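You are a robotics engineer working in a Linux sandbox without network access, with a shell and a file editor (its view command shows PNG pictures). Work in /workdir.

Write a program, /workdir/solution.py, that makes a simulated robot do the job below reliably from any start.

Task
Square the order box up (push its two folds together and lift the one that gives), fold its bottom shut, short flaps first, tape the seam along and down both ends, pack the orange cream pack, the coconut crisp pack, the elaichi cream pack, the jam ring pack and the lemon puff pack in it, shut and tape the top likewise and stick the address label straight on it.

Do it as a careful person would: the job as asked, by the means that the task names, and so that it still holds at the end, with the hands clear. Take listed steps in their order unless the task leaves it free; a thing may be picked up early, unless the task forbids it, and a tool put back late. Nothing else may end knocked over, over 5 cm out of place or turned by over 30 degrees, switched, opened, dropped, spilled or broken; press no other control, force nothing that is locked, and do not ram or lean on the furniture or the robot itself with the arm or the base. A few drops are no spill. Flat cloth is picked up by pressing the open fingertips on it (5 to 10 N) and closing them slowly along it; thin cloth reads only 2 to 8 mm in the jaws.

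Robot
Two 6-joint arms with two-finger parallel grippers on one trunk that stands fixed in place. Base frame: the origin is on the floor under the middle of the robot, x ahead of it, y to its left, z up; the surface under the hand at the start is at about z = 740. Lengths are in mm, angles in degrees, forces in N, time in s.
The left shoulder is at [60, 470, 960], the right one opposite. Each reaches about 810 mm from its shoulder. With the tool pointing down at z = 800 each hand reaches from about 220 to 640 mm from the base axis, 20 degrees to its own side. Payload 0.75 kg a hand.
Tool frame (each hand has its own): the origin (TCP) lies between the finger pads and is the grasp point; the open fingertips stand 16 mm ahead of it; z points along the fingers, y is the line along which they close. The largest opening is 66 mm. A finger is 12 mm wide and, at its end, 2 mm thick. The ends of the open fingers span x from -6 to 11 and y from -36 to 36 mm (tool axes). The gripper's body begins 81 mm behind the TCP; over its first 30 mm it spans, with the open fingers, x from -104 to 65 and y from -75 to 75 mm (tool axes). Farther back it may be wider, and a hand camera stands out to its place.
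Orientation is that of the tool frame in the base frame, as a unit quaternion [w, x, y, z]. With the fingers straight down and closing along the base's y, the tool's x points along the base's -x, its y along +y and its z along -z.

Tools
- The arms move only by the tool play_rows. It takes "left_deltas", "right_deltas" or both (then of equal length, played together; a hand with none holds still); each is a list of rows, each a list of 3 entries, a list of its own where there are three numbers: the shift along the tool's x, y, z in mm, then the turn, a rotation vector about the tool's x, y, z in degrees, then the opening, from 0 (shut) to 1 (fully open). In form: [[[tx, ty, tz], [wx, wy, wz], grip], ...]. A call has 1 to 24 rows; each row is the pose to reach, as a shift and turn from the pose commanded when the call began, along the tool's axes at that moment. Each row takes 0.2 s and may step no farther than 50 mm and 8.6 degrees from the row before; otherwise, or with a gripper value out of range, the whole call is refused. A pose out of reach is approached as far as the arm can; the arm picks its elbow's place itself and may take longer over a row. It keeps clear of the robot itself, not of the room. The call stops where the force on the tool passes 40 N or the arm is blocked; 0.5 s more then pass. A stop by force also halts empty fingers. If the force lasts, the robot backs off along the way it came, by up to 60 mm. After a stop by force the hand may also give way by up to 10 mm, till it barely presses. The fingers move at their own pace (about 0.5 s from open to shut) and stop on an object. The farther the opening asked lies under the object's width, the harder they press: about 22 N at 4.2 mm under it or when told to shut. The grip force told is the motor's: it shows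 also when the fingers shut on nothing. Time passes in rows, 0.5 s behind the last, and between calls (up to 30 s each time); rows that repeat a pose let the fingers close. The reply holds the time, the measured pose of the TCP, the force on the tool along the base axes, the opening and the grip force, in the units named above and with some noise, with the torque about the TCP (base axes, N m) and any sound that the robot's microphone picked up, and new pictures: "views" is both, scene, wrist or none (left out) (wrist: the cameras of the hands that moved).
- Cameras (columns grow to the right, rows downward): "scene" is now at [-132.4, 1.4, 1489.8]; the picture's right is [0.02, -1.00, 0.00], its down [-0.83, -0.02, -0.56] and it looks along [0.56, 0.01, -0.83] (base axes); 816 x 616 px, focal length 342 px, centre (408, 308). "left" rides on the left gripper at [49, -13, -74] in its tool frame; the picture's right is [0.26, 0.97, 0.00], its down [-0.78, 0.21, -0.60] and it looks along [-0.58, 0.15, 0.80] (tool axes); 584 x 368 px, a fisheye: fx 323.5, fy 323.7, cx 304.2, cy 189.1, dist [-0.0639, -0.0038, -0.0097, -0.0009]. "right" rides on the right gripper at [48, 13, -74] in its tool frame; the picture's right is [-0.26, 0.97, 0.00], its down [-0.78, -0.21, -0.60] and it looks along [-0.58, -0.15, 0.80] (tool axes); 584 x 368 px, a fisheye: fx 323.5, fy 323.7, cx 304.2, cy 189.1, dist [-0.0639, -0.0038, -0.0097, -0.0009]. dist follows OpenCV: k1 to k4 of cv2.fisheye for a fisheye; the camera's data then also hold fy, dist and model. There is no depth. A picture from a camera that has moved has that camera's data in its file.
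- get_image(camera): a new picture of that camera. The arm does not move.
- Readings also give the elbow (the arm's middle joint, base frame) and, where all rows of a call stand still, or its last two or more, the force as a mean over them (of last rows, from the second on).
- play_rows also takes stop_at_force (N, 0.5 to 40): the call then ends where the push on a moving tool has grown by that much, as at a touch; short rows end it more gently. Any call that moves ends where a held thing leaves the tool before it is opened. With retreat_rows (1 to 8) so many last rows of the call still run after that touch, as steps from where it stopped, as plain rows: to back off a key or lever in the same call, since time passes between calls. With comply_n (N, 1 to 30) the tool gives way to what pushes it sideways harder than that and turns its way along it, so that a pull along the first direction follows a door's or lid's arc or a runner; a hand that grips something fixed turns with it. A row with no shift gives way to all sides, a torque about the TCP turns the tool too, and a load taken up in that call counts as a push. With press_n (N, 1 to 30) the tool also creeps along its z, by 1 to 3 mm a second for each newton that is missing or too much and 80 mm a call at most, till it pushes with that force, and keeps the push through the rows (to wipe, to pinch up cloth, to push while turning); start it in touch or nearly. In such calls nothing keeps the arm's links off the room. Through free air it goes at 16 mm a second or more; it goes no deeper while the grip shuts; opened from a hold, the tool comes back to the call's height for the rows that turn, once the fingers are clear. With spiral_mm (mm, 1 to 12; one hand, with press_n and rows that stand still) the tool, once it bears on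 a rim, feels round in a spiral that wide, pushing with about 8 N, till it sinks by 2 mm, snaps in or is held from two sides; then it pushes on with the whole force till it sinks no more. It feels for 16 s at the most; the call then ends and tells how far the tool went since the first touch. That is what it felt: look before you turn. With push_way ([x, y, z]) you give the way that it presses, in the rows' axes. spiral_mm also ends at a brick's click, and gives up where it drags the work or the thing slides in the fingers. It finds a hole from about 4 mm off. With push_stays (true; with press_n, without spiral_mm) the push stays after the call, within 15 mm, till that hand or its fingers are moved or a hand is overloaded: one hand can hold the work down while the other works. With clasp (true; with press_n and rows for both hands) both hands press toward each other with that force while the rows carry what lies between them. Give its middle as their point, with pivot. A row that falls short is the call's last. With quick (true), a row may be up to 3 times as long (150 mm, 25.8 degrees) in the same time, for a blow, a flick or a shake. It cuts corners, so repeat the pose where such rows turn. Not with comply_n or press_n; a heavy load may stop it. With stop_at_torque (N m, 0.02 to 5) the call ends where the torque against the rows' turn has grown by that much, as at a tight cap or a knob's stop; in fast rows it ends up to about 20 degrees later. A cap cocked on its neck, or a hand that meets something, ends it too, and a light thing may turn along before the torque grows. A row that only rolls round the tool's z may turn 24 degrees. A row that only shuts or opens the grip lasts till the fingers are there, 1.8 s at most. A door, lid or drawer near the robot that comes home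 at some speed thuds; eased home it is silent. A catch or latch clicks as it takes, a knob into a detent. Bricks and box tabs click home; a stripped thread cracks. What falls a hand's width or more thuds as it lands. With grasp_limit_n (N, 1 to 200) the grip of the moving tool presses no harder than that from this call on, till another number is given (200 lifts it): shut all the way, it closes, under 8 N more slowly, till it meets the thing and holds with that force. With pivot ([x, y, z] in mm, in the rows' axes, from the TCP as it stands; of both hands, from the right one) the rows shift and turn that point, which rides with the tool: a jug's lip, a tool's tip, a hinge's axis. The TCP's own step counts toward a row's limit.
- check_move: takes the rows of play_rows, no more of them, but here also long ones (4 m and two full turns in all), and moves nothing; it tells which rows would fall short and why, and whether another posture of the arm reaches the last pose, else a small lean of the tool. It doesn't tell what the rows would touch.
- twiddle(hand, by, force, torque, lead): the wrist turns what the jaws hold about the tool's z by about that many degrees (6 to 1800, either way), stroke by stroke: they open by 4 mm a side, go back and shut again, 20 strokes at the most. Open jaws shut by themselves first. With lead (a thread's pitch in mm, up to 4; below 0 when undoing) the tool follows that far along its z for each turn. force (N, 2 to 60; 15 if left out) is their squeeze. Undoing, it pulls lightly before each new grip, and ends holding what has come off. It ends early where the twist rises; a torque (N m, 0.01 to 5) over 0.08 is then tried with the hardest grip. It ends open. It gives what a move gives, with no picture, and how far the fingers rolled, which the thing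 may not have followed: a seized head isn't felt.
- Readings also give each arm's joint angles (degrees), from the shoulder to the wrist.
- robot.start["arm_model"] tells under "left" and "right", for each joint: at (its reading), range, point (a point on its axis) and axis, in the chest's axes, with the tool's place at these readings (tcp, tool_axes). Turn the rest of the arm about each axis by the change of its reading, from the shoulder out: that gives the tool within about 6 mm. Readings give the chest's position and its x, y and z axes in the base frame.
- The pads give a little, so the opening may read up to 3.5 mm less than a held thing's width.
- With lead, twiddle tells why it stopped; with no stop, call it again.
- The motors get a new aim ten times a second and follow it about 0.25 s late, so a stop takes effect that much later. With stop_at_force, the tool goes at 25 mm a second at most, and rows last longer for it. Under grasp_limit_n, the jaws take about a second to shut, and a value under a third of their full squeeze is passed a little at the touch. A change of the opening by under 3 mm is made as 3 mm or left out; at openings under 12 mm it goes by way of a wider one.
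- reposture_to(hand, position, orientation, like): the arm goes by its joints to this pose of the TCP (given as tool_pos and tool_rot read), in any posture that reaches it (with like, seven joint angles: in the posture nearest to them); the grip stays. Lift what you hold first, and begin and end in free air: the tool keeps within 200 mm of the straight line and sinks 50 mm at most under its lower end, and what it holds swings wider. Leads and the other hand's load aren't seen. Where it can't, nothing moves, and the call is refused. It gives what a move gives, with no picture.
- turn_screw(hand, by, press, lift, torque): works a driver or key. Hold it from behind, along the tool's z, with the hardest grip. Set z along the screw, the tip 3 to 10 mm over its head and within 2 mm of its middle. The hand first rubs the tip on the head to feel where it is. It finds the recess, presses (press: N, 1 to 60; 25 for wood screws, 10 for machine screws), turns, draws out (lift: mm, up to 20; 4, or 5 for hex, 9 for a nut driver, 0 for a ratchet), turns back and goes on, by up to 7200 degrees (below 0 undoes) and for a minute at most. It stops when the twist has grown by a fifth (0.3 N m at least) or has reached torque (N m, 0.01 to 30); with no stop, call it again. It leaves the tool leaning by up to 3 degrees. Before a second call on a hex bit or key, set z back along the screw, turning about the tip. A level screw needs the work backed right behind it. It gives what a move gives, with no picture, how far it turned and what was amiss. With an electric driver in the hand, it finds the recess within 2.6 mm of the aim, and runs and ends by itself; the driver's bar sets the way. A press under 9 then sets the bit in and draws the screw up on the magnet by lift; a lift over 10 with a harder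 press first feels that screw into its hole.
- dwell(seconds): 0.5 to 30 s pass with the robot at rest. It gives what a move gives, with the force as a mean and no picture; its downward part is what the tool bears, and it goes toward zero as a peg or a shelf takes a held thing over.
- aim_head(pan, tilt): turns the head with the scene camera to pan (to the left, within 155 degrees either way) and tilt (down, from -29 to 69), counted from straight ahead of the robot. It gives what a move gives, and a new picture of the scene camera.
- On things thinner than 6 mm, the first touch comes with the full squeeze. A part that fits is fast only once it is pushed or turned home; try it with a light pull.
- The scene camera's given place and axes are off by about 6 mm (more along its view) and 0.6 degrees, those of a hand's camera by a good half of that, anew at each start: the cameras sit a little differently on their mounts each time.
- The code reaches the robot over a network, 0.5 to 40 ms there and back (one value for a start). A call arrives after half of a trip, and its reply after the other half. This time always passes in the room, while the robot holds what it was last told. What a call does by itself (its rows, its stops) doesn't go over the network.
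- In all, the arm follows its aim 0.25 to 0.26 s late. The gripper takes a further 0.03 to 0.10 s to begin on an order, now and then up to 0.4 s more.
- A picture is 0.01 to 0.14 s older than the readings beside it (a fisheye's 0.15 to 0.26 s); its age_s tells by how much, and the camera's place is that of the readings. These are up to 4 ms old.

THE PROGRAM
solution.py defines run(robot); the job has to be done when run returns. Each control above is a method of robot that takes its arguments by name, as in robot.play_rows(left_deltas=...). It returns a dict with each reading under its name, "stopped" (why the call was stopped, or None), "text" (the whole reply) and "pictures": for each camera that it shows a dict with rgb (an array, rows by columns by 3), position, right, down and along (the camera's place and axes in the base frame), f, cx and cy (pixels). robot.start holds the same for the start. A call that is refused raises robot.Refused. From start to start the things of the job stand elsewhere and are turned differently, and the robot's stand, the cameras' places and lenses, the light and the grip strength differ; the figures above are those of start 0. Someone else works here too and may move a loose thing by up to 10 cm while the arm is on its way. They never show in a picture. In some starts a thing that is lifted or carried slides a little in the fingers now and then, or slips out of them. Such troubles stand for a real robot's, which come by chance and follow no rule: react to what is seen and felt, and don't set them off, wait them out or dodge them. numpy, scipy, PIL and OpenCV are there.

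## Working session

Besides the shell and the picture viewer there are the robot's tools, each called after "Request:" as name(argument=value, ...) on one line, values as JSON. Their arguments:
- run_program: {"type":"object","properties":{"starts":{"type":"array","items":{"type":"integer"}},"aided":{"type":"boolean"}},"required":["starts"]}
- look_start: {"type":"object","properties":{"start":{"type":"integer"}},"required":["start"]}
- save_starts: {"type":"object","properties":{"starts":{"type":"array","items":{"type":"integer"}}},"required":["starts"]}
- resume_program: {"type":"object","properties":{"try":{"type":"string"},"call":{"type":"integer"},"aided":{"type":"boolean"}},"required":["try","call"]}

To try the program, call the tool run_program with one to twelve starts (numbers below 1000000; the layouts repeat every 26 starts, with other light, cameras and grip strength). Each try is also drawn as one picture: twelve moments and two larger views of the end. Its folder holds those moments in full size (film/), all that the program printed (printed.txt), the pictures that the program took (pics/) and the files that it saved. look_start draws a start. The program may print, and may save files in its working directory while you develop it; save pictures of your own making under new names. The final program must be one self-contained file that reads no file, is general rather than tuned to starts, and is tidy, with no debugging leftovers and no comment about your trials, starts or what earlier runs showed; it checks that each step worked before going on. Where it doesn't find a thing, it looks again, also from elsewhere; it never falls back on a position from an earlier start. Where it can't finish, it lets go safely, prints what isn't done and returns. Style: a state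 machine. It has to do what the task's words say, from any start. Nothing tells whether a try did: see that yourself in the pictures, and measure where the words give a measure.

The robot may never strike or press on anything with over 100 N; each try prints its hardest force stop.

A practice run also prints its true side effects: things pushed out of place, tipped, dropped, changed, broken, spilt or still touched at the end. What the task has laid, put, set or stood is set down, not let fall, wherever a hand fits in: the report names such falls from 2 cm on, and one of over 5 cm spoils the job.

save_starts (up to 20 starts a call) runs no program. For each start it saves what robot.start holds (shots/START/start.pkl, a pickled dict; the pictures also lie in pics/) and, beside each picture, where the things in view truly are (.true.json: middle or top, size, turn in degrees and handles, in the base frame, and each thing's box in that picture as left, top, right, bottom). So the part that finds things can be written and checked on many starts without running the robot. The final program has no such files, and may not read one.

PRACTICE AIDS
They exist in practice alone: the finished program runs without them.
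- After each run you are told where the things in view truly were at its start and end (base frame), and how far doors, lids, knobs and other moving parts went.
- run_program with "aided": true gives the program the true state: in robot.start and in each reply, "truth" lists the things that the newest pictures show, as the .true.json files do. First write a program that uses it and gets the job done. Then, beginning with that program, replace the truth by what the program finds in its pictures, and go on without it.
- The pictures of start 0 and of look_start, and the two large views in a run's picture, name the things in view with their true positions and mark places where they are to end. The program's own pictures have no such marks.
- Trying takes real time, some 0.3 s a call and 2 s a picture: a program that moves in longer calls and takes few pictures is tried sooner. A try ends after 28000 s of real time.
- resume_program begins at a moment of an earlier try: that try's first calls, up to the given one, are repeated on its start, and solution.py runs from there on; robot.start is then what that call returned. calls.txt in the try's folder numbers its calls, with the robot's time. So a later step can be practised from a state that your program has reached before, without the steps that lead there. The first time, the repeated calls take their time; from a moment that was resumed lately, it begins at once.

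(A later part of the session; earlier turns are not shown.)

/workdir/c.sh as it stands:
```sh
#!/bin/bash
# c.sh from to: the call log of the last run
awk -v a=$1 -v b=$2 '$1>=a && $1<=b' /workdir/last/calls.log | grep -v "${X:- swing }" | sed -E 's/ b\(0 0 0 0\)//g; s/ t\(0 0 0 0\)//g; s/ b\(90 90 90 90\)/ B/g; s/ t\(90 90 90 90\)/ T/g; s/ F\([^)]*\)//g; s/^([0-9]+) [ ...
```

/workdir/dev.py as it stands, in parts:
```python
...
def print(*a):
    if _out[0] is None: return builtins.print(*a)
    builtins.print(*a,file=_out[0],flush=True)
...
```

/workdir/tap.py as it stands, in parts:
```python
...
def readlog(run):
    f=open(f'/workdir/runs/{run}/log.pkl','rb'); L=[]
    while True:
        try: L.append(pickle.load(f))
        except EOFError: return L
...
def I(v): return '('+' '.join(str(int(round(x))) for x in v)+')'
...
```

```bash
cd /workdir && cat > o.sh <<'E'
#!/bin/bash
# o.sh [run]: the dev log of a run
D=/workdir/runs/$1; [ -d "$D/" -a -n "$1" ] || D=$(ls -d /workdir/runs/$1* | tail -1); ln -sfn $D /workdir/last; echo $D; cut -c1-${W:-200} $D/out.txt | sed -E 's/ b\(0 0 0 0\)//g; s/ t\(0 0 0 0\)//g; s/ b\(90 90 90 90\)/ B/g; s/ t\(90 90 90 90\)/ T/g; s/ lag\([^)]*\)//g; s/ F\([^)]*\)//g' | tail -${N:-70}
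E
for s in 7 18; do ./o.sh 097_start$s >/dev/null; n=$(grep start_long_flap last/out.txt | head -1 | awk '{print $1}'); W=220 ./c.sh $((n-14)) $((n+16)); echo; done
```

```text
638 pin_short_flaps:2022 L(301 -68 892) lag(-6 -5 2) push(1 3 -3) o34 | R(439 -190 892) lag(5 -2 3) push(-4 0 -4) o0   [375.7 -123.5 yaw140.4 r0 s92 B t(0 59 1 58)]
639 pin_short_flaps:2022 L(308 -74 864) lag(-8 -4 0) push(1 2 -3) o34 | R(427 -189 861) lag(1 2 0) push(-3 -3 -2) o0   [375.8 -123.5 yaw140.5 r0 s92 B t(0 88 1 89)]
640 pin_short_flaps:2023 L(299 -57 816) lag(0 0 1) push(-4 4 -3) o33   [375.0 -122.8 yaw140.3 r0 s92 B t(0 145 1 90)]
641 pin_short_flaps:2024 R(435 -199 855) lag(-8 7 -3) push(4 -2 -13) o0   [374.9 -122.7 yaw140.3 r0 s92 B t(0 145 1 95)]
643 pin_short_flaps:2026 L(284 -44 967) lag(-1 1 0) push(1 -2 0) o33   [374.8 -122.6 yaw140.3 r0 s92 B t(0 88 1 95)]
644 start_long_flap:2036 L(284 -44 967) lag(-1 1 -1) push(1 -2 0) o47   [374.8 -122.6 yaw140.3 r0 s92 B t(0 88 1 95)]
651 start_long_flap:2038 L(455 -57 931) lag(-1 -2 4) push(0 0 -2) o47   [374.9 -122.8 yaw140.3 r0 s92 B t(0 88 1 95)]
652 start_long_flap:2039 L(386 -63 917) lag(26 13 4) push(-7 -3 -6) o48   [374.6 -122.7 yaw140.4 r0 s92 B t(32 88 1 95)]
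653 lift_off:413 R(496 -251 969) lag(-1 -1 0) push(1 1 0) o0   [362.3 -133.4 yaw145.2 r0 s92 B t(34 88 1 88)]
655 pin_short_flaps:2030 look scene
656 start_long_flap:2036 R(497 -251 969) lag(0 -1 1) push(1 1 -1) o0   [361.9 -133.6 yaw145.3 r0 s92 B t(34 88 1 88)]
661 start_long_flap:2038 R(267 -216 928) lag(0 0 0) push(0 -1 0) o0   [361.4 -134.0 yaw145.6 r0 s92 B t(33 88 1 88)]
662 start_long_flap:2039 R(317 -156 908) lag(-6 0 -6) push(2 1 2) o0   [361.6 -133.7 yaw145.4 r0 s92 B t(33 89 53 88)]
663 shut_flaps:1974 L(305 -70 867) lag(15 7 -2) push(-3 1 -5) o48 | R(334 -141 868) lag(-7 5 -2) push(0 -5 -3) o0   [355.9 -119.8 yaw151.6 r0 s92 B t(89 90 90 90)]
665 shut_flaps:1976 L(305 -70 866) lag(15 7 -4) push(-4 1 -12) o48   [355.9 -120.0 yaw151.6 r0 s92 B T]
666 lift_off:413 R(348 -203 937) lag(-2 -1 -2) push(2 2 1) o0   [355.7 -120.0 yaw151.5 r0 s92 B T]

648 pin_short_flaps:2022 L(305 -57 893) lag(-4 -4 4) push(1 1 -5) o33 | R(438 -182 891) lag(4 -2 2) push(-4 1 -4) o0   [380.5 -110.9 yaw139.9 r0 s92 B t(0 54 1 58)]
649 pin_short_flaps:2022 L(314 -64 864) lag(-3 -4 0) push(-1 4 -2) o33 | R(426 -181 863) lag(1 2 2) push(-1 -1 -5) o0   [380.4 -110.9 yaw139.9 r0 s92 B t(0 83 1 86)]
650 pin_short_flaps:2023 L(301 -46 815) lag(0 1 1) push(-3 2 -3) o33   [380.2 -110.9 yaw139.9 r0 s92 B t(0 145 1 87)]
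651 pin_short_flaps:2024 R(436 -192 854) lag(-7 7 -4) push(2 -3 -12) o0   [380.0 -110.7 yaw140.0 r0 s92 B t(0 145 1 95)]
653 pin_short_flaps:2026 L(287 -34 967) lag(1 0 -1) push(-1 2 1) o33   [380.0 -110.5 yaw139.9 r0 s92 B t(0 88 1 95)]
654 start_long_flap:2036 L(288 -35 967) lag(1 0 -1) push(-2 3 2) o47   [380.0 -110.5 yaw139.9 r0 s92 B t(0 88 1 95)]
661 start_long_flap:2038 L(456 -48 926) lag(-2 0 -1) push(0 0 1) o47   [380.0 -110.5 yaw139.9 r0 s92 B t(0 88 1 95)]
662 start_long_flap:2039 L(383 -56 917) lag(21 11 3) push(-6 -4 -6) o48   [379.6 -110.8 yaw140.0 r0 s92 B t(36 88 1 95)]
663 lift_off:413 R(495 -243 969) lag(-1 0 0) push(1 0 0) o0   [366.9 -124.5 yaw147.0 r0 s92 B t(36 88 1 89)]
665 pin_short_flaps:2030 look scene
666 start_long_flap:2036 R(495 -243 969) lag(0 1 0) push(0 0 0) o0   [366.9 -124.5 yaw147.0 r0 s92 B t(36 88 1 89)]
671 start_long_flap:2038 R(272 -213 927) lag(1 0 0) push(-2 -4 3) o0   [366.6 -124.3 yaw147.1 r0 s92 B t(35 88 1 88)]
672 start_long_flap:2039 R(319 -153 909) lag(-6 -1 -4) push(6 6 -3) o0   [366.8 -124.2 yaw147.1 r0 s92 B t(35 89 49 88)]
673 shut_flaps:1974 L(304 -67 867) lag(15 6 -2) push(-4 2 -4) o48 | R(336 -138 867) lag(-6 3 -2) push(1 -2 -5) o0   [366.6 -123.4 yaw147.5 r0 s92 B t(84 90 90 90)]
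675 shut_flaps:1976 L(302 -66 861) lag(13 7 -9) push(-5 4 -8) o48   [366.5 -123.5 yaw147.5 r0 s92 B T]
676 lift_off:413 R(352 -197 937) lag(-1 -1 -3) push(0 -1 3) o0   [366.5 -123.6 yaw147.4 r0 s92 B T]
```

```bash
cd /workdir && for s in 1 3 6; do echo "--- $s"; ./o.sh 097_start$s >/dev/null; grep -A22 "DROP" last/out.txt | grep -v "!! at\|see_box\| fit " | sed -E 's/ b\(90 90 90 90\)//g' | cut -c1-150 | head -12; done;  ./o.sh 097_start4 | grep -A32 "pack try0" | grep -v see_box | cut -c1-170 | head -30
```

```text
--- 1
  !! DROP 567 jam ring pack (-16 110 0) (349 118 769) yaw28.0 tilt0 [373.7 36.3 yaw94.2 r0 s92 t(0 -1 1 0)]
  !! 567 pack: dropped on purpose
== 572 pack try1 t=943 real=1263 [372.5 38.3 yaw93.4 r0 s90 t(0 -1 0 0)]
    582 see_pack jam ring pack (353 115 789) 28.0 T(349 118 769) yaw28.0 tilt0
    589 closely jam ring pack (355 119 764) 28 T(349 118 769) yaw28.0 tilt0
  !! 590 The jam ring pack has fallen into the box and stays as it lies.
== 590 pack try0 t=961 real=1288 [373.7 36.4 yaw94.2 r0 s92 t(0 -1 1 0)]
    595 see_pack lemon puff pack (573 381 764) 96.0 T(568 379 766) yaw-84.0 tilt0
== 623 shut_flaps try0 t=1005 real=1336 [373.7 36.4 yaw94.2 r0 s92 t(0 -1 1 0)]
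    670 start_long_flap [375.2 -119.5 yaw140.4 r0 s90 t(0 88 0 90)] T[359.5 -144.0 yaw146.5 r0 s92 t(10 75 0 115)]
  !! 682 shut_flaps: stopped in row 7 (left hand): the held thing left the tool
--- 3
  !! DROP 540 coconut crisp pack (-6 110 0) (377 38 769) yaw5.0 tilt45 [380.8 39.8 yaw92.0 r0 s92 t(0 0 1 0)]
  !! 540 pack: dropped on purpose
== 545 pack try1 t=897 real=1194 [380.3 41.6 yaw91.5 r0 s90 t(0 0 0 0)]
    555 see_pack coconut crisp pack (380 36 789) 4.8 T(377 38 769) yaw5.0 tilt45
    562 closely coconut crisp pack (377 35 764) 0 T(377 38 769) yaw5.0 tilt45
  !! 571 pack: the coconut crisp pack is not in the jaws
== 577 pack try2 t=936 real=1238 [380.3 41.6 yaw91.5 r0 s90 t(0 0 0 0)]
    586 see_pack coconut crisp pack (381 37 789) 0.0 T(378 37 769) yaw2.0 tilt45
    593 closely coconut crisp pack (381 34 764) -0 T(378 37 769) yaw2.0 tilt45
  !! 603 pack: stopped in row 3 (left hand): the held thing left the tool
== 609 pack try3 t=975 real=1278 [380.3 41.6 yaw91.5 r0 s90 t(0 0 0 0)]
--- 6
  !! DROP 656 elaichi cream pack (11 0 0) (404 39 766) yaw1.0 tilt0 [384.0 33.8 yaw90.2 r0 s92 t(0 0 1 0)]
  !! 656 pack: dropped on purpose
== 662 pack try1 t=1075 real=1401 [383.5 35.3 yaw89.6 r0 s90 t(0 0 0 0)]
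    672 see_pack elaichi cream pack (396 40 789) 1.5 T(404 39 766) yaw1.0 tilt0
    679 closely elaichi cream pack (398 41 764) 2 T(404 39 766) yaw1.0 tilt0
== 699 pack try0 t=1123 real=1452 [384.1 33.8 yaw90.1 r0 s92 t(0 0 1 0)]
    704 see_pack jam ring pack (516 458 764) 95.0 T(515 450 766) yaw-86.0 tilt0
== 731 pack try0 t=1165 real=1496 [384.1 33.8 yaw90.1 r0 s92 t(0 0 1 0)]
    736 see_pack lemon puff pack (580 450 764) 95.0 T(580 450 766) yaw-84.0 tilt0
== 455 pack try0 t=774 real=1045 [381.1 29.6 yaw89.2 r0 s90 B]
    460 see_pack orange cream pack (360 384 764) 92.8 T(364 377 766) yaw-88.0 tilt0
      465 fit orange (358 387 764) 93 share 0.58 off (4 2 0)
      468 fit orange (358 387 764) 92 share 0.37 off (0 0 0)
  !! at pack:2167/approach:1505/reach:694/travel:661/swing:357
  !! 479 pack: stopped (left hand): the held thing left the tool
== 483 pack try1 t=811 real=1086 [381.1 29.6 yaw89.2 r0 s90 B]
    488 see_pack orange cream pack (430 244 764) 10.5 T(433 235 763) yaw8.0 tilt90
      496 fit orange (431 240 764) 8 share 0.55 off (2 0 0)
      496 fit orange (441 244 764) 9 share 0.50 off (18 0 0)
    496 closely orange cream pack (435 243 764) 9 T(433 235 763) yaw8.0 tilt90
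      502 fit orange (432 242 764) 10 share 0.58 off (8 2 0)
      505 fit orange (432 242 764) 12 share 0.40 off (0 0 0)
  !! at pack:2162/take_pack:2199/go:402/move:383/_play:397
  !! 510 pack: stopped in row 3 (left hand): the held thing left the tool
== 515 pack try2 t=847 real=1115 [381.1 29.6 yaw89.2 r0 s90 B]
    520 see_pack orange cream pack (427 246 764) 10.8 T(431 236 763) yaw8.0 tilt90
      528 fit orange (431 242 764) 8 share 0.55 off (2 0 0)
      528 fit orange (439 247 764) 8 share 0.51 off (16 3 0)
    528 closely orange cream pack (432 246 764) 8 T(431 236 763) yaw8.0 tilt90
      535 fit orange (428 241 764) 10 share 0.57 off (-9 0 0)
      538 fit orange (425 243 764) 10 share 0.36 off (-2 2 0)
  !! at pack:2171
  !! 551 pack: the orange cream pack has slipped out
== 559 pack try3 t=902 real=1180 [381.7 27.8 yaw89.8 r0 s92 B]
  !! at pack:2162/take_pack:2182/see_pack:1477/seek:1443
  !! 610 pack: the orange cream pack is not to be seen
```

```bash
cd /workdir && cat src/f_things.py
```

```text
# --------------------------------------------------- seeing the other things

WOOD = vec(150, 119, 85)
# Hue from and to, saturation from and to, and brightness from and to, once the wood looks like WOOD.
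COLOURS = {'red': (-20, 9, 0.5, 1, 35, 999), 'tape': (18, 40, 0.58, 1, 45, 999), 'orange': (4, 34, 0.68, 1, 70, 999),
           'yellow': (43, 85, 0.5, 1, 45, 999), 'green': (95, 140, 0.35, 1, 60, 999), 'tray': (140, 175, 0.3, 1, 25, 130),
           'white': (-180, 180, 0, 0.22, 135, 999), 'steel': (-180, 180, 0, 0.25, 0, 999), 'robot': (-180, 180, 0, 0.35, 0, 85)}
PACKS = {'orange cream pack': 'orange', 'coconut crisp pack': 'white', 'elaichi cream pack': 'green',
         'jam ring pack': 'red', 'lemon puff pack': 'yellow'}


def circle(radius, count=16):
    angles = np.arange(count) * 360 / count
    return radius * np.column_stack([cosd(angles), sind(angles), 0 * angles])


def cylinder(centre, radius, low, high):
    return np.vstack([circle(radius) + (*centre, z) for z in (low, high)])


# Shapes are lists of a colour and the corners of a convex part. The gun's x runs from its handle to its roll.
PACK_SHAPE = np.vstack([cylinder((0, 0), 23, -52, 52)[:, ::-1], lattice((-67, 67), (-23, 23), [0])])
LABEL_SHAPE = [('white', lattice((-57, 57), (-38, 38), [0]))]
HANDLE, ROLL, ROLLER = vec(-93, -17.5, 2), vec(34, 7.5, 0), vec(141.5, -50.5, 0)
GUN_SHAPE = [('tape', cylinder(ROLL[:2], 55, -22, 26)), ('red', cylinder(ROLL[:2], 37, 26, 27)),
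             ('red', lattice((-153, -33), (-28, -7), (-16, 20)))]
HELD_GUN_SHAPE = [('tape', np.vstack([cylinder(ROLLER[:2], 12, -22, 26), cylinder((27, -46), 1, -22, 26)])),
                  GUN_SHAPE[0], GUN_SHAPE[2]]
PLATE = vec((-40, -34, -28), (-40, 22, -28), (66, 23, -28), (144, -48, -28), (136, -57, -28))
WHOLE_GUN_SHAPE = [*GUN_SHAPE, HELD_GUN_SHAPE[0], ('red', cylinder(ROLL[:2], 37, -23, -22)),
                   ('steel', np.vstack([PLATE, cylinder(ROLL[:2], 10, -29, -28)]))]
GUN_POINTS = np.vstack([points for _, points in WHOLE_GUN_SHAPE])
GUN_RESTS = ((0, 0), (7, 90), (-3, 180), (-21, 270), (49, 270))  # the pitches and rolls at which it comes to rest
GUN_SIZE = vec(310, 125, 60)
GUN_LEVEL, PACK_LEVEL = TABLE + 28, TABLE + 24


@dataclass(frozen=True)
class Place:
    p: np.ndarray
    yaw: float

    @property
    def axes(self):
        return turn(Z * self.yaw)


def white_balance(views):
    """The gains that give the table's wood its usual colour in one camera's pictures."""
    spots, logs = lattice(range(280, 900, 8), range(-550, 600, 8), [TABLE]), []
    for view in views:
        pixels = np.rint(view.pixel(spots)).astype(int)
        ahead = (spots - view.p) @ view.R[:, 2] > 0.6 * np.linalg.norm(spots - view.p, axis=1)
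        columns, rows = pixels[ahead & (pixels >= 0).all(1) & (pixels < view.rgb.shape[1::-1]).all(1)].T
        logs.append(np.log(view.rgb[rows, columns] + 1.0))
    red, green, blue = np.vstack(logs).T
    wood = (red - blue > 0.25) & (np.abs(red - green - 0.27) < 0.23) & (np.abs(red - 4.65) < 0.85)
    if wood.sum() < 200:
        raise Trouble('a camera does not show the table')
    return WOOD / np.exp(np.median(red[wood]) - vec(0, np.median((red - green)[wood]), np.median((red - blue)[wood])))


def coloured(view, colour):
    """1 where a picture has this colour and 0 elsewhere."""
    hsv = cv2.cvtColor(cv2.GaussianBlur((view.rgb * view.gains).astype(np.float32), (0, 0), 0.6), cv2.COLOR_RGB2HSV)
    hsv[..., 0] = wrap(hsv[..., 0])
    limits = np.reshape(COLOURS[colour], (3, 2))
    return ((hsv >= limits[:, 0]) & (hsv <= limits[:, 1])).all(2).astype(np.float32)


def without(view, *solids):
    """A picture with convex solids, given by their corners, blacked out."""
    view = copy(view)
    view.rgb = view.rgb.copy()
    for corners in solids:
        cv2.fillConvexPoly(view.rgb, cv2.convexHull(np.rint(view.pixel(corners.reshape(-1, 3))).astype(np.int32)), (0, 0, 0))
    return view


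def sample(view, image, points):
    """A picture's values at a grid of points of the room."""
    pixels = view.pixel(points).astype(np.float32)
    return cv2.remap(image, pixels[..., 0], pixels[..., 1], cv2.INTER_LINEAR)


def level_grid(low, high, z, pitch):
    xs, ys = np.meshgrid(np.arange(low[0], high[0], pitch), np.arange(low[1], high[1], pitch), indexing='ij')
    return np.dstack([xs, ys, np.full(xs.shape, float(z))])


def best_bar(grid, mask, length, width, yaws=range(0, 180, 6)):
    """Where on a level grid a bar of this size holds most of a mask, with little of it round about."""
    pitch = grid[1, 0, 0] - grid[0, 0, 0]
    offsets = level_grid(*np.outer((-1, 1), (1, 1)) * (pitch * (int(length * 0.75 / pitch) + 5)) + [[0], [1]], 0, pitch)
    found = []
    for yaw in yaws:
        over = (np.abs(offsets @ turn(Z * yaw))[..., :2] - (length / 2, width / 2)).max(2)
        inside, ring = over < 0, (over > 3) & (over < 18)
        response = cv2.filter2D(mask, -1, inside / inside.sum() - ring / ring.sum(), borderType=cv2.BORDER_CONSTANT)
        found.append((response.max(), yaw, response.argmax()))
    share, yaw, index = max(found)
    return Place(grid.reshape(-1, 3)[index], yaw), share


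class Silhouette:
    """Rates how well a coloured shape covers its colours in a picture; the robot may hide parts of it."""

    def __init__(self, view, shape, p, R, miss=1.0, margin=45):
        self.view, self.shape = view, shape
        pixels = view.pixel(p + np.vstack([points for _, points in shape]) @ R.T)
        size = np.linalg.norm(p - view.p) / view.focal[0]
        self.corner, self.zoom = pixels.min(0) - margin / size, size * np.sqrt(65 / margin)
        self.size = np.clip((np.ptp(pixels, axis=0) + 2 * margin / size) * self.zoom, 8, 600).astype(int)
        self.crop = np.column_stack([np.eye(2), -self.corner]) * self.zoom
        seen = 1 - coloured(view, 'robot')
        gains = [(coloured(view, colour) * (1 + miss) - miss) * seen for colour, _ in shape]
        self.gains = [cv2.warpAffine(gain, self.crop, self.size.tolist()) for gain in gains]

    def cover(self, p, R):
        """The summed agreement and the area of the shape at this pose."""
        parts = np.zeros(self.size[::-1], np.uint8)
        placed = [p + points @ R.T for _, points in self.shape]
        for i in np.argsort([-np.linalg.norm(points.mean(0) - self.view.p) for points in placed]).tolist():
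            pixels = (self.view.pixel(placed[i]) - self.corner) * self.zoom
            cv2.fillConvexPoly(parts, cv2.convexHull(np.rint(pixels * 16).astype(np.int32)), i + 1, cv2.LINE_8, 4)
        return sum(gain[parts == i + 1].sum() for i, gain in enumerate(self.gains)), max(1, np.count_nonzero(parts))

    def fit(self, pose, steps, *others):
        """The parameters of pose() that fit this and other pictures best, sought from zero on, and the share that agrees."""
        def cover(values):
            return np.sum([each.cover(*pose(values)) for each in (self, *others)], axis=0)

        best, scale = np.zeros(len(steps)), 1.0
        score, area = cover(best)
        moves = np.array([move for move in np.ndindex((3,) * len(steps)) if 0 < np.count_nonzero(np.subtract(move, 1)) < 3])
        for _ in range(60):
            tries = best + (moves - 1) * steps * scale
            covers = np.array([cover(values) for values in tries])
            pick = covers[:, 0].argmax()
            if covers[pick, 0] > score:
                best, (score, area) = tries[pick], covers[pick]
            elif scale < 0.1:
                break
            else:
                scale /= 2
        return best, score / area


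def fit_place(view, shape, place, miss=1.0):
    """Refines where a level thing lies; also gives the share of it that has the right colours."""
    found, share = Silhouette(view, shape, place.p, place.axes, miss).fit(
        lambda v: (place.p + place.axes @ (v[0], v[1], 0), turn(Z * (place.yaw + v[2]))), vec(6, 6, 4))
    return Place(place.p + place.axes @ (found[0], found[1], 0), place.yaw + found[2]), share


def find_label(view, low=(520, -330), high=(850, 0), level=LABEL_LEVEL, yaw=0):
    """The label lying level, on its feeder unless told otherwise, or None."""
    grid = level_grid(low, high, level, 2.0)
    place, share = best_bar(grid, sample(view, coloured(view, 'white'), grid), 114, 76, yaw + np.arange(-45, 45, 5))
    return fit_place(view, LABEL_SHAPE, place, 0.3)[0] if share > 0.4 else None


def find_gun(view, low=(200, -720), high=(900, 300)):
    """The tape gun lying on the table with its roll up, or None."""
    grid = level_grid(low, high, GUN_LEVEL + 26, 3.0)
    radius = np.linalg.norm(level_grid((-57, -57), (58, 58), 0, 3.0), axis=2)
    core, rim = (cv2.filter2D(sample(view, coloured(view, colour), grid), -1, spot / spot.sum())
                 for colour, spot in (('red', radius < 35), ('tape', np.abs(radius - 47) < 8)))
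    if (core * rim).max() < 0.15:
        return None
    roll, red = grid.reshape(-1, 3)[(core * rim).argmax()] - Z * 26, coloured(view, 'red')
    handles = [roll + (lattice(range(-150, -35, 5), (-24, -17, -10), [0]) - ROLL) @ turn(Z * yaw).T
               for yaw in range(-180, 180, 3)]
    yaw = 3 * cv2.blur(sample(view, red, np.array(handles)).mean(1), (1, 5)).argmax() - 180
    place, share = fit_place(view, GUN_SHAPE, Place(roll - turn(Z * yaw) @ ROLL, yaw))
    return place if share > 0.3 else None


def fallen_gun(x, y, yaw, pitch, roll):
    """The position and axes of a gun that touches the table with its lowest point and has its roll over x, y."""
    R = turn(Z * yaw) @ turn(Y * pitch) @ turn(X * roll)
    return np.append((x, y) - (R @ ROLL)[:2], TABLE - (GUN_POINTS @ R[2]).min()), R


def find_roll(view, others):
    """Roughly where the roll of a fallen gun is, by its tape with the red handle near it, and the picture; or None."""
    view, grid = without(view, *others), level_grid((200, -700), (900, 200), GUN_LEVEL + 15, 6.0)
    tape, red = (cv2.blur(sample(view, coloured(view, colour), grid), (size, size)) for colour, size in (('tape', 13), ('red', 55)))
    rating = tape * np.minimum(red / 0.005, 1)
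    return (grid.reshape(-1, 3)[rating.argmax()], view) if rating.max() > 0.2 else None


def fit_fallen_gun(views, spot):
    """The position and axes of a gun that lies on a face or an edge, or leans on something, with its tape at a spot."""
    def seed(anchor, *angles):
        p, R = fallen_gun(0, 0, *angles)
        anchor = p + R @ anchor
        return vec(*(views[0].on_level(views[0].pixel(spot), anchor[2]) - anchor)[:2], *angles)

    def agreement(values):
        return sum(each.cover(*fallen_gun(*values))[0] for each in (first, *others))

    def fit(pitch, roll, leaning):
        seeds = (seed(anchor, yaw, pitch, roll) for yaw in range(0, 360, 12) for anchor in (ROLL, (ROLL + ROLLER) / 2))
        values, steps = max(seeds, key=agreement), vec(8, 8, 8, 8 * leaning, 12 * leaning)
        values = values + first.fit(lambda change: fallen_gun(*(values + change)), steps, *others)[0]
        return agreement(values) * (0.88 if leaning else 1) * (np.linalg.norm(values[:2] - spot[:2]) < 100), values

    first, *others = (Silhouette(view, WHOLE_GUN_SHAPE, spot, np.eye(3), 0.3, 150) for view in views)
    fits = [fit(*angles, False) for angles in GUN_RESTS] + [fit(35, roll, True) for roll in range(0, 360, 90)]
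    return fallen_gun(*max(fits, key=lambda found: found[0])[1])


def find_roller(view, pose):
    """The slant and the sideways shift with which pose() puts the roller's black end face on a dark spot; else zeros."""
    face = ROLLER + 27 * Z + np.vstack([circle(3, 8), circle(8, 8)])
    tries = lattice(np.arange(-9, 9.1, 0.4), range(-36, 37, 3), [0])[:, :2]
    poses, red = [pose(*values) for values in tries], np.log(view.rgb[..., 0].astype(np.float32) + 8)
    inner, middle, outer = (sample(view, red, np.array([p + (face + Z * side) @ R.T for p, R in poses])).mean(1)
                            for side in (-8, 0, 8))
    contrast = np.minimum(inner, outer) - middle - ((tries / (30, 100)) ** 2).sum(1)
    return tries[contrast.argmax()] * (contrast.max() > 0.2)


def find_pack(view, name, low, high, level=PACK_LEVEL, keep_off=()):
    """A pack lying on this level outside the given blocks, or None."""
    grid = level_grid(low, high, level, 3.0)
    mask = sample(view, coloured(view, PACKS[name]), grid)
    for block in keep_off:
        mask[block.distance(grid) < 20] = 0
    place, share = best_bar(grid, mask, 135, 52)
    return fit_place(view, [(PACKS[name], PACK_SHAPE)], place, 0.1)[0] if share > 0.2 else None


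def taped(view, spots, across):
    """For each spot of a seam, whether there is tape on both its sides; hidden spots count as taped."""
    bright, warm, _ = chroma(view)
    grid = spots[:, None] + np.outer((-48, -42, 42, 48, -9, -6, 6, 9), across)
    bright, warm, hidden = (sample(view, image, grid) for image in (bright, warm, coloured(view, 'robot')))
    card = hidden[:, :4] < 0.1
    if not card.any():
        return np.ones(len(spots), bool)
    tape = (warm - np.median(warm[:, :4][card]) > 0.2) | (bright - np.median(bright[:, :4][card]) > 0.3)
    return (tape | (cv2.dilate(hidden, np.ones((3, 3))) > 0.1))[:, 4:].reshape(-1, 2, 2).any(2).all(1)
```

```bash
cd /workdir && ./o.sh 097_start4 >/dev/null; X="swing.*zzz" W=150 ./c.sh 469 479 | grep -v look; echo;  W=150 ./c.sh 506 562 | grep -v look | cut -c1-130; ./o.sh 097_start6 >/dev/null; echo; W=120 ./c.sh 680 700; cat > tmp/tp.py <<'E'
import sys; sys.path.insert(0,'/workdir')
from tap import *
L=readlog(sys.argv[1]); a,b=int(sys.argv[2]),int(sys.argv[3]); last=None
for e in L:
    if a<=e['n']<=b:
        T={t['name']:t for t in e['r'].get('truth',[]) if sys.argv[4] in t['name']}
        s=' '.join(f"{n[:5]}{I(t['centre'])}y{t['yaw']:.0f}t{t['tilt']:.0f}" for n,t in T.items())
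        if s!=last and s: print(e['n'],e['name'][:6],'o%.1f'%e['r'].get('left_opening',0),I(e['r'].get('left_tool_pos',[])),s)
        last=s
E
python tmp/tp.py 097_start6 650 705 elaichi
```

```text
469 come_to_pack:2226 L(357 386 790) lag(-1 -1 0) push(0 0 -1) o57   [381.6 27.6 yaw89.7 r0 s92 B t(0 0 1 0)]
470 take_pack:2192 L(357 385 789) lag(0 -1 0) push(-1 0 2) o46   [381.6 27.6 yaw89.7 r0 s92 B t(0 0 1 0)]
471 take_pack:2199 L(356 386 818) lag(-2 0 -2) push(-1 1 5) o46   [381.6 27.6 yaw89.7 r0 s92 B t(0 0 1 0)]
472 take_pack:2200 L(358 387 1005) lag(1 1 0) push(0 1 0) o46   [381.6 27.6 yaw89.7 r0 s92 B t(0 0 1 0)]
475 approach:1505 swing L(407 336 1021) q(-17 0 98 -8 78 39)  
476 approach:1505 swing L(443 259 1036) q(-31 10 82 5 80 -11)  
479 approach:1505 swing L(444 259 1038) q(-31 10 82 5 80 -11)  

506 come_to_pack:2226 L(437 245 791) lag(0 -1 2) push(1 0 -2) o59   [381.6 27.6 yaw89.7 r0 s92 B t(0 0 1 0)]
507 take_pack:2192 L(437 244 791) lag(1 -2 2) push(0 0 -1) o41   [381.6 27.6 yaw89.7 r0 s92 B t(0 0 1 0)]
510 take_pack:2199 L(434 254 819) lag(-1 1 1) push(2 -1 -2) o37   [381.6 27.6 yaw89.7 r0 s92 B t(0 0 1 0)]
511 lift_off:413 L(443 260 1014) lag(0 0 1) push(0 0 -1) o37   [381.6 27.6 yaw89.7 r0 s92 B t(0 0 1 0)]
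514 withdraw:1405 R(257 -519 1099) lag(0 0 0) push(0 0 -1) o66   [381.1 29.6 yaw89.2 r0 s90 B]
521 peek:702 L(255 519 1098) lag(-2 0 0) push(4 1 0) o60   [381.1 29.6 yaw89.2 r0 s90 B]
529 take_pack:2186 L(386 228 1001) lag(-1 0 1) push(2 -1 0) o57   [381.6 27.6 yaw89.7 r0 s92 B t(0 0 1 0)]
536 come_to_pack:2224 L(428 255 831) lag(0 0 1) push(2 -1 -2) o57   [381.6 27.6 yaw89.7 r0 s92 B t(0 0 1 0)]
539 come_to_pack:2226 L(431 245 790) lag(1 0 0) push(-2 1 1) o57   [381.6 27.6 yaw89.7 r0 s92 B t(0 0 1 0)]
540 take_pack:2192 L(432 242 791) lag(3 -2 2) push(-4 2 2) o41   [381.6 27.6 yaw89.7 r0 s92 B t(0 0 1 0)]
541 take_pack:2199 L(427 252 818) lag(-1 0 -1) push(1 -1 0) o39   [381.6 27.6 yaw89.7 r0 s92 B t(0 0 1 0)]
542 take_pack:2200 L(431 244 1006) lag(1 1 1) push(-1 0 -1) o39   [381.6 27.6 yaw89.7 r0 s92 B t(0 0 1 0)]
550 pack:2168 L(389 -10 845) lag(0 -1 1) push(0 1 0) o38   [381.8 27.7 yaw89.7 r0 s92 B t(0 0 1 0)]
551 pack:2169 L(390 -12 804) lag(1 -3 10) push(3 -3 -8) o38   [382.0 27.6 yaw89.6 r0 s92 B t(0 0 1 0)]
552 lift_off:413 L(378 -10 1013) lag(-2 -1 -1) push(0 0 0) o38   [381.8 27.7 yaw89.7 r0 s92 B t(0 0 1 0)]
558 withdraw:1405 R(257 -519 1097) lag(0 0 -1) push(1 0 2) o66   [381.7 27.8 yaw89.8 r0 s92 B]

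680 take_pack:2186 L(386 -11 1025) lag(-1 0 1) push(0 1 -1) o56   [384.1 33.9 yaw90.2 r0 s92 B t(0 0 1 0)]
683 approach:1506 look scene
684 come_to_pack_in_box:2240 L(390 41 841) lag(0 0 -1) push(-1 1 1) o56   [384.0 33.8 yaw90.2 r0 s92 B t(0 0 1 0)]
685 come_to_pack_in_box:2241 L(391 41 795) lag(1 -1 3) push(0 0 -2) o56   [384.0 33.8 yaw90.1 r0 s92 B]
686 take_pack:2192 L(391 41 794) lag(1 0 2) push(0 0 -1) o46   [384.0 33.8 yaw90.1 r0 s92 B]
687 take_pack:2199 L(390 41 842) lag(0 0 0) push(0 -1 0) o46   [384.0 33.8 yaw90.2 r0 s92 B t(0 0 1 0)]
688 take_pack:2200 L(388 40 1011) lag(-1 -1 3) push(1 -1 -2) o46   [384.1 33.8 yaw90.1 r0 s92 B t(0 0 1 0)]
690 seek:1429 look scene
694 approach:1506 look scene
695 pack:2168 L(388 55 839) lag(-2 1 -1) push(1 -2 0) o46   [384.0 33.7 yaw90.1 r0 s92 B t(0 0 1 0)]
696 pack:2169 L(390 52 794) lag(0 -1 4) push(1 -2 -3) o46   [384.0 33.8 yaw90.2 r0 s92 B t(0 0 1 0)]
697 pack:2173 L(389 54 789) lag(0 1 -1) push(-1 1 1) o54   [384.0 33.8 yaw90.2 r0 s92 B t(0 0 1 0)]
698 pack:2174 L(388 52 840) lag(-1 -2 0) push(-1 1 1) o54   [384.0 33.7 yaw90.1 r0 s92 B t(0 0 1 0)]
699 pack:2175 L(388 52 1010) lag(-1 -2 3) push(-1 1 -1) o54   [384.1 33.8 yaw90.1 r0 s92 B t(0 0 1 0)]
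650 repost o46.5 (471 281 1028) elaic(472 285 1003)y-16t12
651 repost o46.5 (454 184 1050) elaic(461 183 1028)y17t2
652 repost o46.5 (383 49 1006) elaic(389 48 984)y1t0
653 dwell o46.5 (385 51 1006) elaic(392 50 984)y2t0
655 play_r o46.5 (399 52 1007) elaic(405 50 985)y1t1
656 play_r o36.6 (399 52 1007) elaic(404 39 766)y1t0
686 play_r o46.2 (390 42 792) elaic(404 37 766)y2t1
687 play_r o46.2 (388 41 840) elaic(403 38 813)y3t1
688 play_r o46.2 (386 37 1008) elaic(402 37 982)y2t1
689 dwell o46.2 (386 37 1009) elaic(402 37 983)y2t1
691 repost o46.2 (452 184 1053) elaic(468 187 1027)y17t1
692 repost o46.2 (384 46 1007) elaic(401 45 980)y1t0
693 dwell o46.2 (387 48 1007) elaic(403 47 980)y2t0
695 play_r o46.2 (386 54 837) elaic(401 51 811)y2t1
696 play_r o46.2 (389 53 792) elaic(403 48 766)y1t0
```

```bash
cd /workdir && W=175 N=400 ./o.sh 097_start2 | awk '/shut_flaps try0/{c++} c>=2' | grep -v "find_gun\| fit \|gun_sag\|!! at" | grep -E "^==|!!|see_box|start_long|see_gun_in|-124|-33 -15|rips [1-9]" | cut -c1-170 | awk 'NR<=75'
```

```text
== 786 shut_flaps try0 t=1193 real=1496 [383.7 38.0 yaw91.2 r0 s92 B t(0 0 0 1)]
    788 see_box [380.0 41.9 yaw90.6 r0 s90 B] c0.17 T[383.7 38.0 yaw91.2 r0 s92 B t(0 0 0 1)]
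    806 see_box [374.6 -115.7 yaw140.7 r0 s90 B] c0.12 T[382.3 -118.1 yaw141.2 r0 s92 B t(0 -1 0 1)]
    833 start_long_flap [374.6 -115.7 yaw140.7 r0 s90 B t(0 88 0 90)] T[381.2 -118.7 yaw141.0 r0 s92 B t(34 88 0 95)]
    843 start_long_flap [361.8 -130.2 yaw147.4 r0 s90 B t(52 88 0 88)] T[368.1 -132.8 yaw148.7 r0 s92 B t(33 89 50 88)]
    851 see_box [358.5 -123.9 yaw151.3 r0 s90 B T] c0.16 T[366.1 -127.1 yaw151.7 r0 s92 B T]
== 851 tape_seam try0 t=1322 real=1633 [366.1 -127.1 yaw151.7 r0 s92 B T]
    853 see_box [358.5 -123.9 yaw151.3 r0 s90 B T] c0.16 T[366.1 -127.1 yaw151.7 r0 s92 B T]
    859 see_box [358.5 -125.3 yaw151.5 r0 s90 B t(50 88 50 88)] c0.19 T[366.4 -126.9 yaw151.7 r0 s92 B t(50 88 54 88)]
== 859 shut_flaps try1 t=1340 real=1677 [366.4 -126.9 yaw151.7 r0 s92 B t(50 88 54 88)]
    861 see_box [358.5 -125.3 yaw151.5 r0 s90 B t(50 88 50 88)] c0.19 T[366.4 -126.9 yaw151.7 r0 s92 B t(50 88 54 88)]
    875 see_box [367.2 -111.2 yaw142.9 r0 s90 B t(50 88 50 88)] c0.19 T[374.9 -113.2 yaw143.3 r0 s92 B t(53 89 53 89)]
    895 see_box [367.4 -111.2 yaw142.4 r0 s90 B T] c0.18 T[375.0 -113.2 yaw143.4 r0 s92 B T]
== 895 tape_seam try1 t=1415 real=1768 [375.0 -113.2 yaw143.4 r0 s92 B T]
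    897 see_box [366.4 -110.8 yaw142.6 r0 s90 B T] c0.18 T[375.0 -113.3 yaw143.4 r0 s92 B T]
    915 see_box [366.4 -110.8 yaw142.7 r0 s90 B T] c0.18 T[374.9 -113.3 yaw143.4 r0 s92 B T]
    925 roll_tape (-172 34 -15) True rips 2 SNAP R(574 -257 1063) push(0 -1 1) o22 TR(-159 -3 31) box(375 -113 143)
    927 see_gun_in_hand seat[33.5  1.   0.  -4.8] T(34 2 -1 -3)tw-1 (-170 -6 31) TR(-158 -2 31) box(375 -113 143)
    935 roll_tape (-152 34 -10) True rips 2  R(544 -241 1070) push(1 1 1) o22 TR(-159 -4 22) box(375 -113 143)
    936 roll_tape (-116 34 -10) True rips 2  R(514 -218 1068) push(1 1 2) o22 TR(-122 -5 20) box(375 -113 143)
    948 roll_tape (-49 36 -10) True rips 4 SNAP R(463 -178 1076) push(1 1 -1) o22 TR(-22 9 41) box(375 -113 143)
    949 roll_tape (-50 36 -10) True rips 4 SNAP R(463 -177 1077) push(-1 -1 1) o22 TR(-21 7 43) box(375 -113 143)
    958 roll_tape (-55 34 24) True rips 4 SNAP R(374 -111 1075) push(-1 -1 4) o22 TR(-26 10 23) box(375 -113 143)
    973 roll_tape (126 36 50) True rips 7  R(165 47 1038) push(0 0 3) o22 TR(143 4 22) box(375 -113 143)
    974 roll_tape (124 36 50) True rips 7  R(168 45 1035) push(0 0 3) o22 TR(136 3 22) box(375 -113 143)
    975 roll_tape (172 28 60) True rips 7  R(110 92 1009) push(-1 -3 1) o22 TR(186 -2 16) box(375 -113 143)
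    983 roll_tape (180 15 58) True rips 1 SNAP R(105 92 997) push(1 0 2) o23 TR(210 9 -15) box(375 -113 143)
    988 roll_tape (-50 50 24) True rips 1 SNAPSNAP R(369 -108 1090) push(-2 -3 6) o22 TR(-15 6 36) box(375 -113 143)
== 993 check_tape try0 t=1558 real=1870 [374.9 -113.0 yaw143.4 r0 s92 B T]
    1025 see_box [367.7 -110.8 yaw143.2 r0 s90 B T] c0.19 T
  !! 1034 Tape is missing: up first end, down last end
== 1034 tape_seam try2 t=1607 real=1907 
    1036 see_box [367.5 -110.8 yaw143.2 r0 s90 B T] c0.19 T
    1061 see_box [367.0 -110.8 yaw143.2 r0 s90 B T] c0.17 T[375.0 -113.0 yaw143.4 r0 s92 B T]
    1071 roll_tape (-172 34 -15) True rips 1 SNAPSNAP R(576 -254 1063) push(-1 -1 2) o22 TR(-159 -4 31) box(375 -113 143)
    1073 see_gun_in_hand seat[34.   2.   0.  -3.5] T(35 3 -1 -3)tw-0 (-170 -6 30) TR(-159 -4 30) box(375 -113 143)
    1081 roll_tape (-152 34 -10) True rips 1  R(546 -239 1070) push(1 1 1) o22 TR(-161 -7 21) box(375 -113 143)
    1082 roll_tape (-116 34 -10) True rips 1  R(517 -217 1069) push(0 1 2) o22 TR(-124 -7 20) box(375 -113 143)
    1084 see_roller seat[35.   2.   0.  -3.5] T(39 7 0 -2)tw5 (-117 1 30) TR(-124 -7 20) box(375 -113 143)
    1085 roll_tape (-50 36 -10) True rips 1 SNAP R(463 -175 1073) push(1 1 1) o22 TR(-56 -5 23) box(375 -113 143)
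    1091 roll_tape (-55 34 24) True rips 1 SNAP R(374 -109 1076) push(-3 -3 5) o22 TR(-61 -4 29) box(375 -113 143)
    1095 roll_tape (124 36 50) True rips 1 SNAP R(168 49 1042) push(-2 -3 1) o22 TR(118 -5 41) box(375 -113 143)
    1096 roll_tape (172 28 60) True rips 1 SNAP R(110 93 1008) push(-1 -2 1) o22 TR(168 -2 31) box(375 -113 143)
    1098 roll_tape (148 -5 68 -8) True rips 1  R(122 89 951) push(5 -6 2) o21 TR(150 13 -14) box(375 -113 143)
    1104 roll_tape (180 5 58) True rips 3  R(105 93 987) push(1 0 3) o21 TR(191 22 -10) box(375 -113 143)
    1109 roll_tape (-50 50 24) True rips 3 SNAP R(368 -106 1091) push(0 0 3) o21 TR(-34 24 39) box(375 -113 144)
== 1114 check_tape try1 t=1724 real=1991 [374.9 -112.5 yaw143.6 r0 s92 B t(90 90 89 90)]
    1146 see_box [366.5 -110.3 yaw142.6 r0 s90 B T] c0.19 T
  !! 1155 Tape is missing: up first end
== 1155 tape_seam try3 t=1773 real=2022 
    1157 see_box [367.8 -110.3 yaw143.3 r0 s90 B T] c0.19 T
    1182 see_box [367.8 -110.8 yaw143.3 r0 s90 B T] c0.16 T[374.9 -112.5 yaw143.6 r0 s92 B t(90 90 89 90)]
    1192 roll_tape (-172 34 -15) True rips 3 SNAP R(577 -254 1062) push(-1 -1 2) o22 TR(-161 -10 32) box(375 -113 144)
    1194 see_gun_in_hand seat[35.   0.   0.  -5.5] T(36 1 -1 -4)tw-0 (-170 -12 31) TR(-162 -9 31) box(375 -113 144)
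    1202 roll_tape (-152 34 -10) True rips 1  R(544 -239 1066) push(2 2 1) o22 TR(-158 -7 20) box(375 -112 143)
    1203 roll_tape (-116 34 -10) True rips 1  R(516 -218 1067) push(2 1 2) o22 TR(-126 -7 20) box(375 -112 144)
    1205 see_roller seat[36.8  0.   0.  -5.5] T(40 6 -1 -3)tw5 (-117 -2 31) TR(-124 -6 20) box(375 -112 144)
    1206 roll_tape (-50 36 -10) True rips 1 SNAP R(463 -178 1069) push(0 1 1) o22 TR(-57 -3 21) box(375 -112 144)
    1212 roll_tape (-55 34 24) True rips 1 SNAP R(373 -111 1073) push(-2 -2 5) o22 TR(-59 1 27) box(375 -112 144)
    1216 roll_tape (124 36 50) True rips 1 SNAP R(169 47 1040) push(-2 -3 2) o22 TR(119 -1 38) box(375 -112 144)
    1217 roll_tape (172 28 60) True rips 1 SNAP R(110 90 1006) push(-1 -2 1) o22 TR(169 0 29) box(375 -112 144)
    1222 roll_tape (-50 50 24) True rips 1 SNAP R(367 -108 1089) push(0 0 3) o22 TR(-47 8 40) box(375 -112 144)
== 1227 check_tape try2 t=1875 real=2095 [374.6 -112.3 yaw143.5 r0 s92 B t(90 90 88 90)]
    1258 see_box [367.8 -110.5 yaw143.2 r0 s90 B T] c0.19 T
  !! 1267 Tape is missing: up first end
== 1267 tape_seam try4 t=1923 real=2122 
    1269 see_box [367.5 -110.0 yaw143.2 r0 s90 B T] c0.18 T
    1294 see_box [366.9 -109.8 yaw142.8 r0 s90 B T] c0.16 T[374.5 -112.4 yaw143.6 r0 s92 B t(90 90 88 90)]
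    1304 roll_tape (-172 34 -15) True rips 1 SNAP R(575 -255 1063) push(-1 -1 2) o22 TR(-159 -2 34) box(374 -112 144)
    1306 see_gun_in_hand seat[34.2  0.   0.  -2.4] T(34 0 -1 -3)tw-1 (-170 -6 33) TR(-159 -2 34) box(374 -112 144)
    1314 roll_tape (-152 34 -10) True rips 1  R(545 -238 1068) push(2 2 0) o22 TR(-160 -3 22) box(374 -112 144)
    1315 roll_tape (-116 34 -10) True rips 1  R(516 -216 1067) push(1 1 1) o22 TR(-124 -4 20) box(374 -112 144)
    1317 see_roller seat[34.1  0.   0.  -2.4] T(38 6 0 -1)tw5 (-115 6 31) TR(-124 -4 20) box(374 -112 144)
    1318 roll_tape (-50 36 -10) True rips 1 SNAP R(464 -176 1071) push(1 2 0) o22 TR(-60 -6 23) box(374 -112 144)
    1324 roll_tape (-55 34 24) True rips 1 SNAP R(376 -108 1075) push(1 0 2) o22 TR(-62 -6 30) box(374 -112 144)
```

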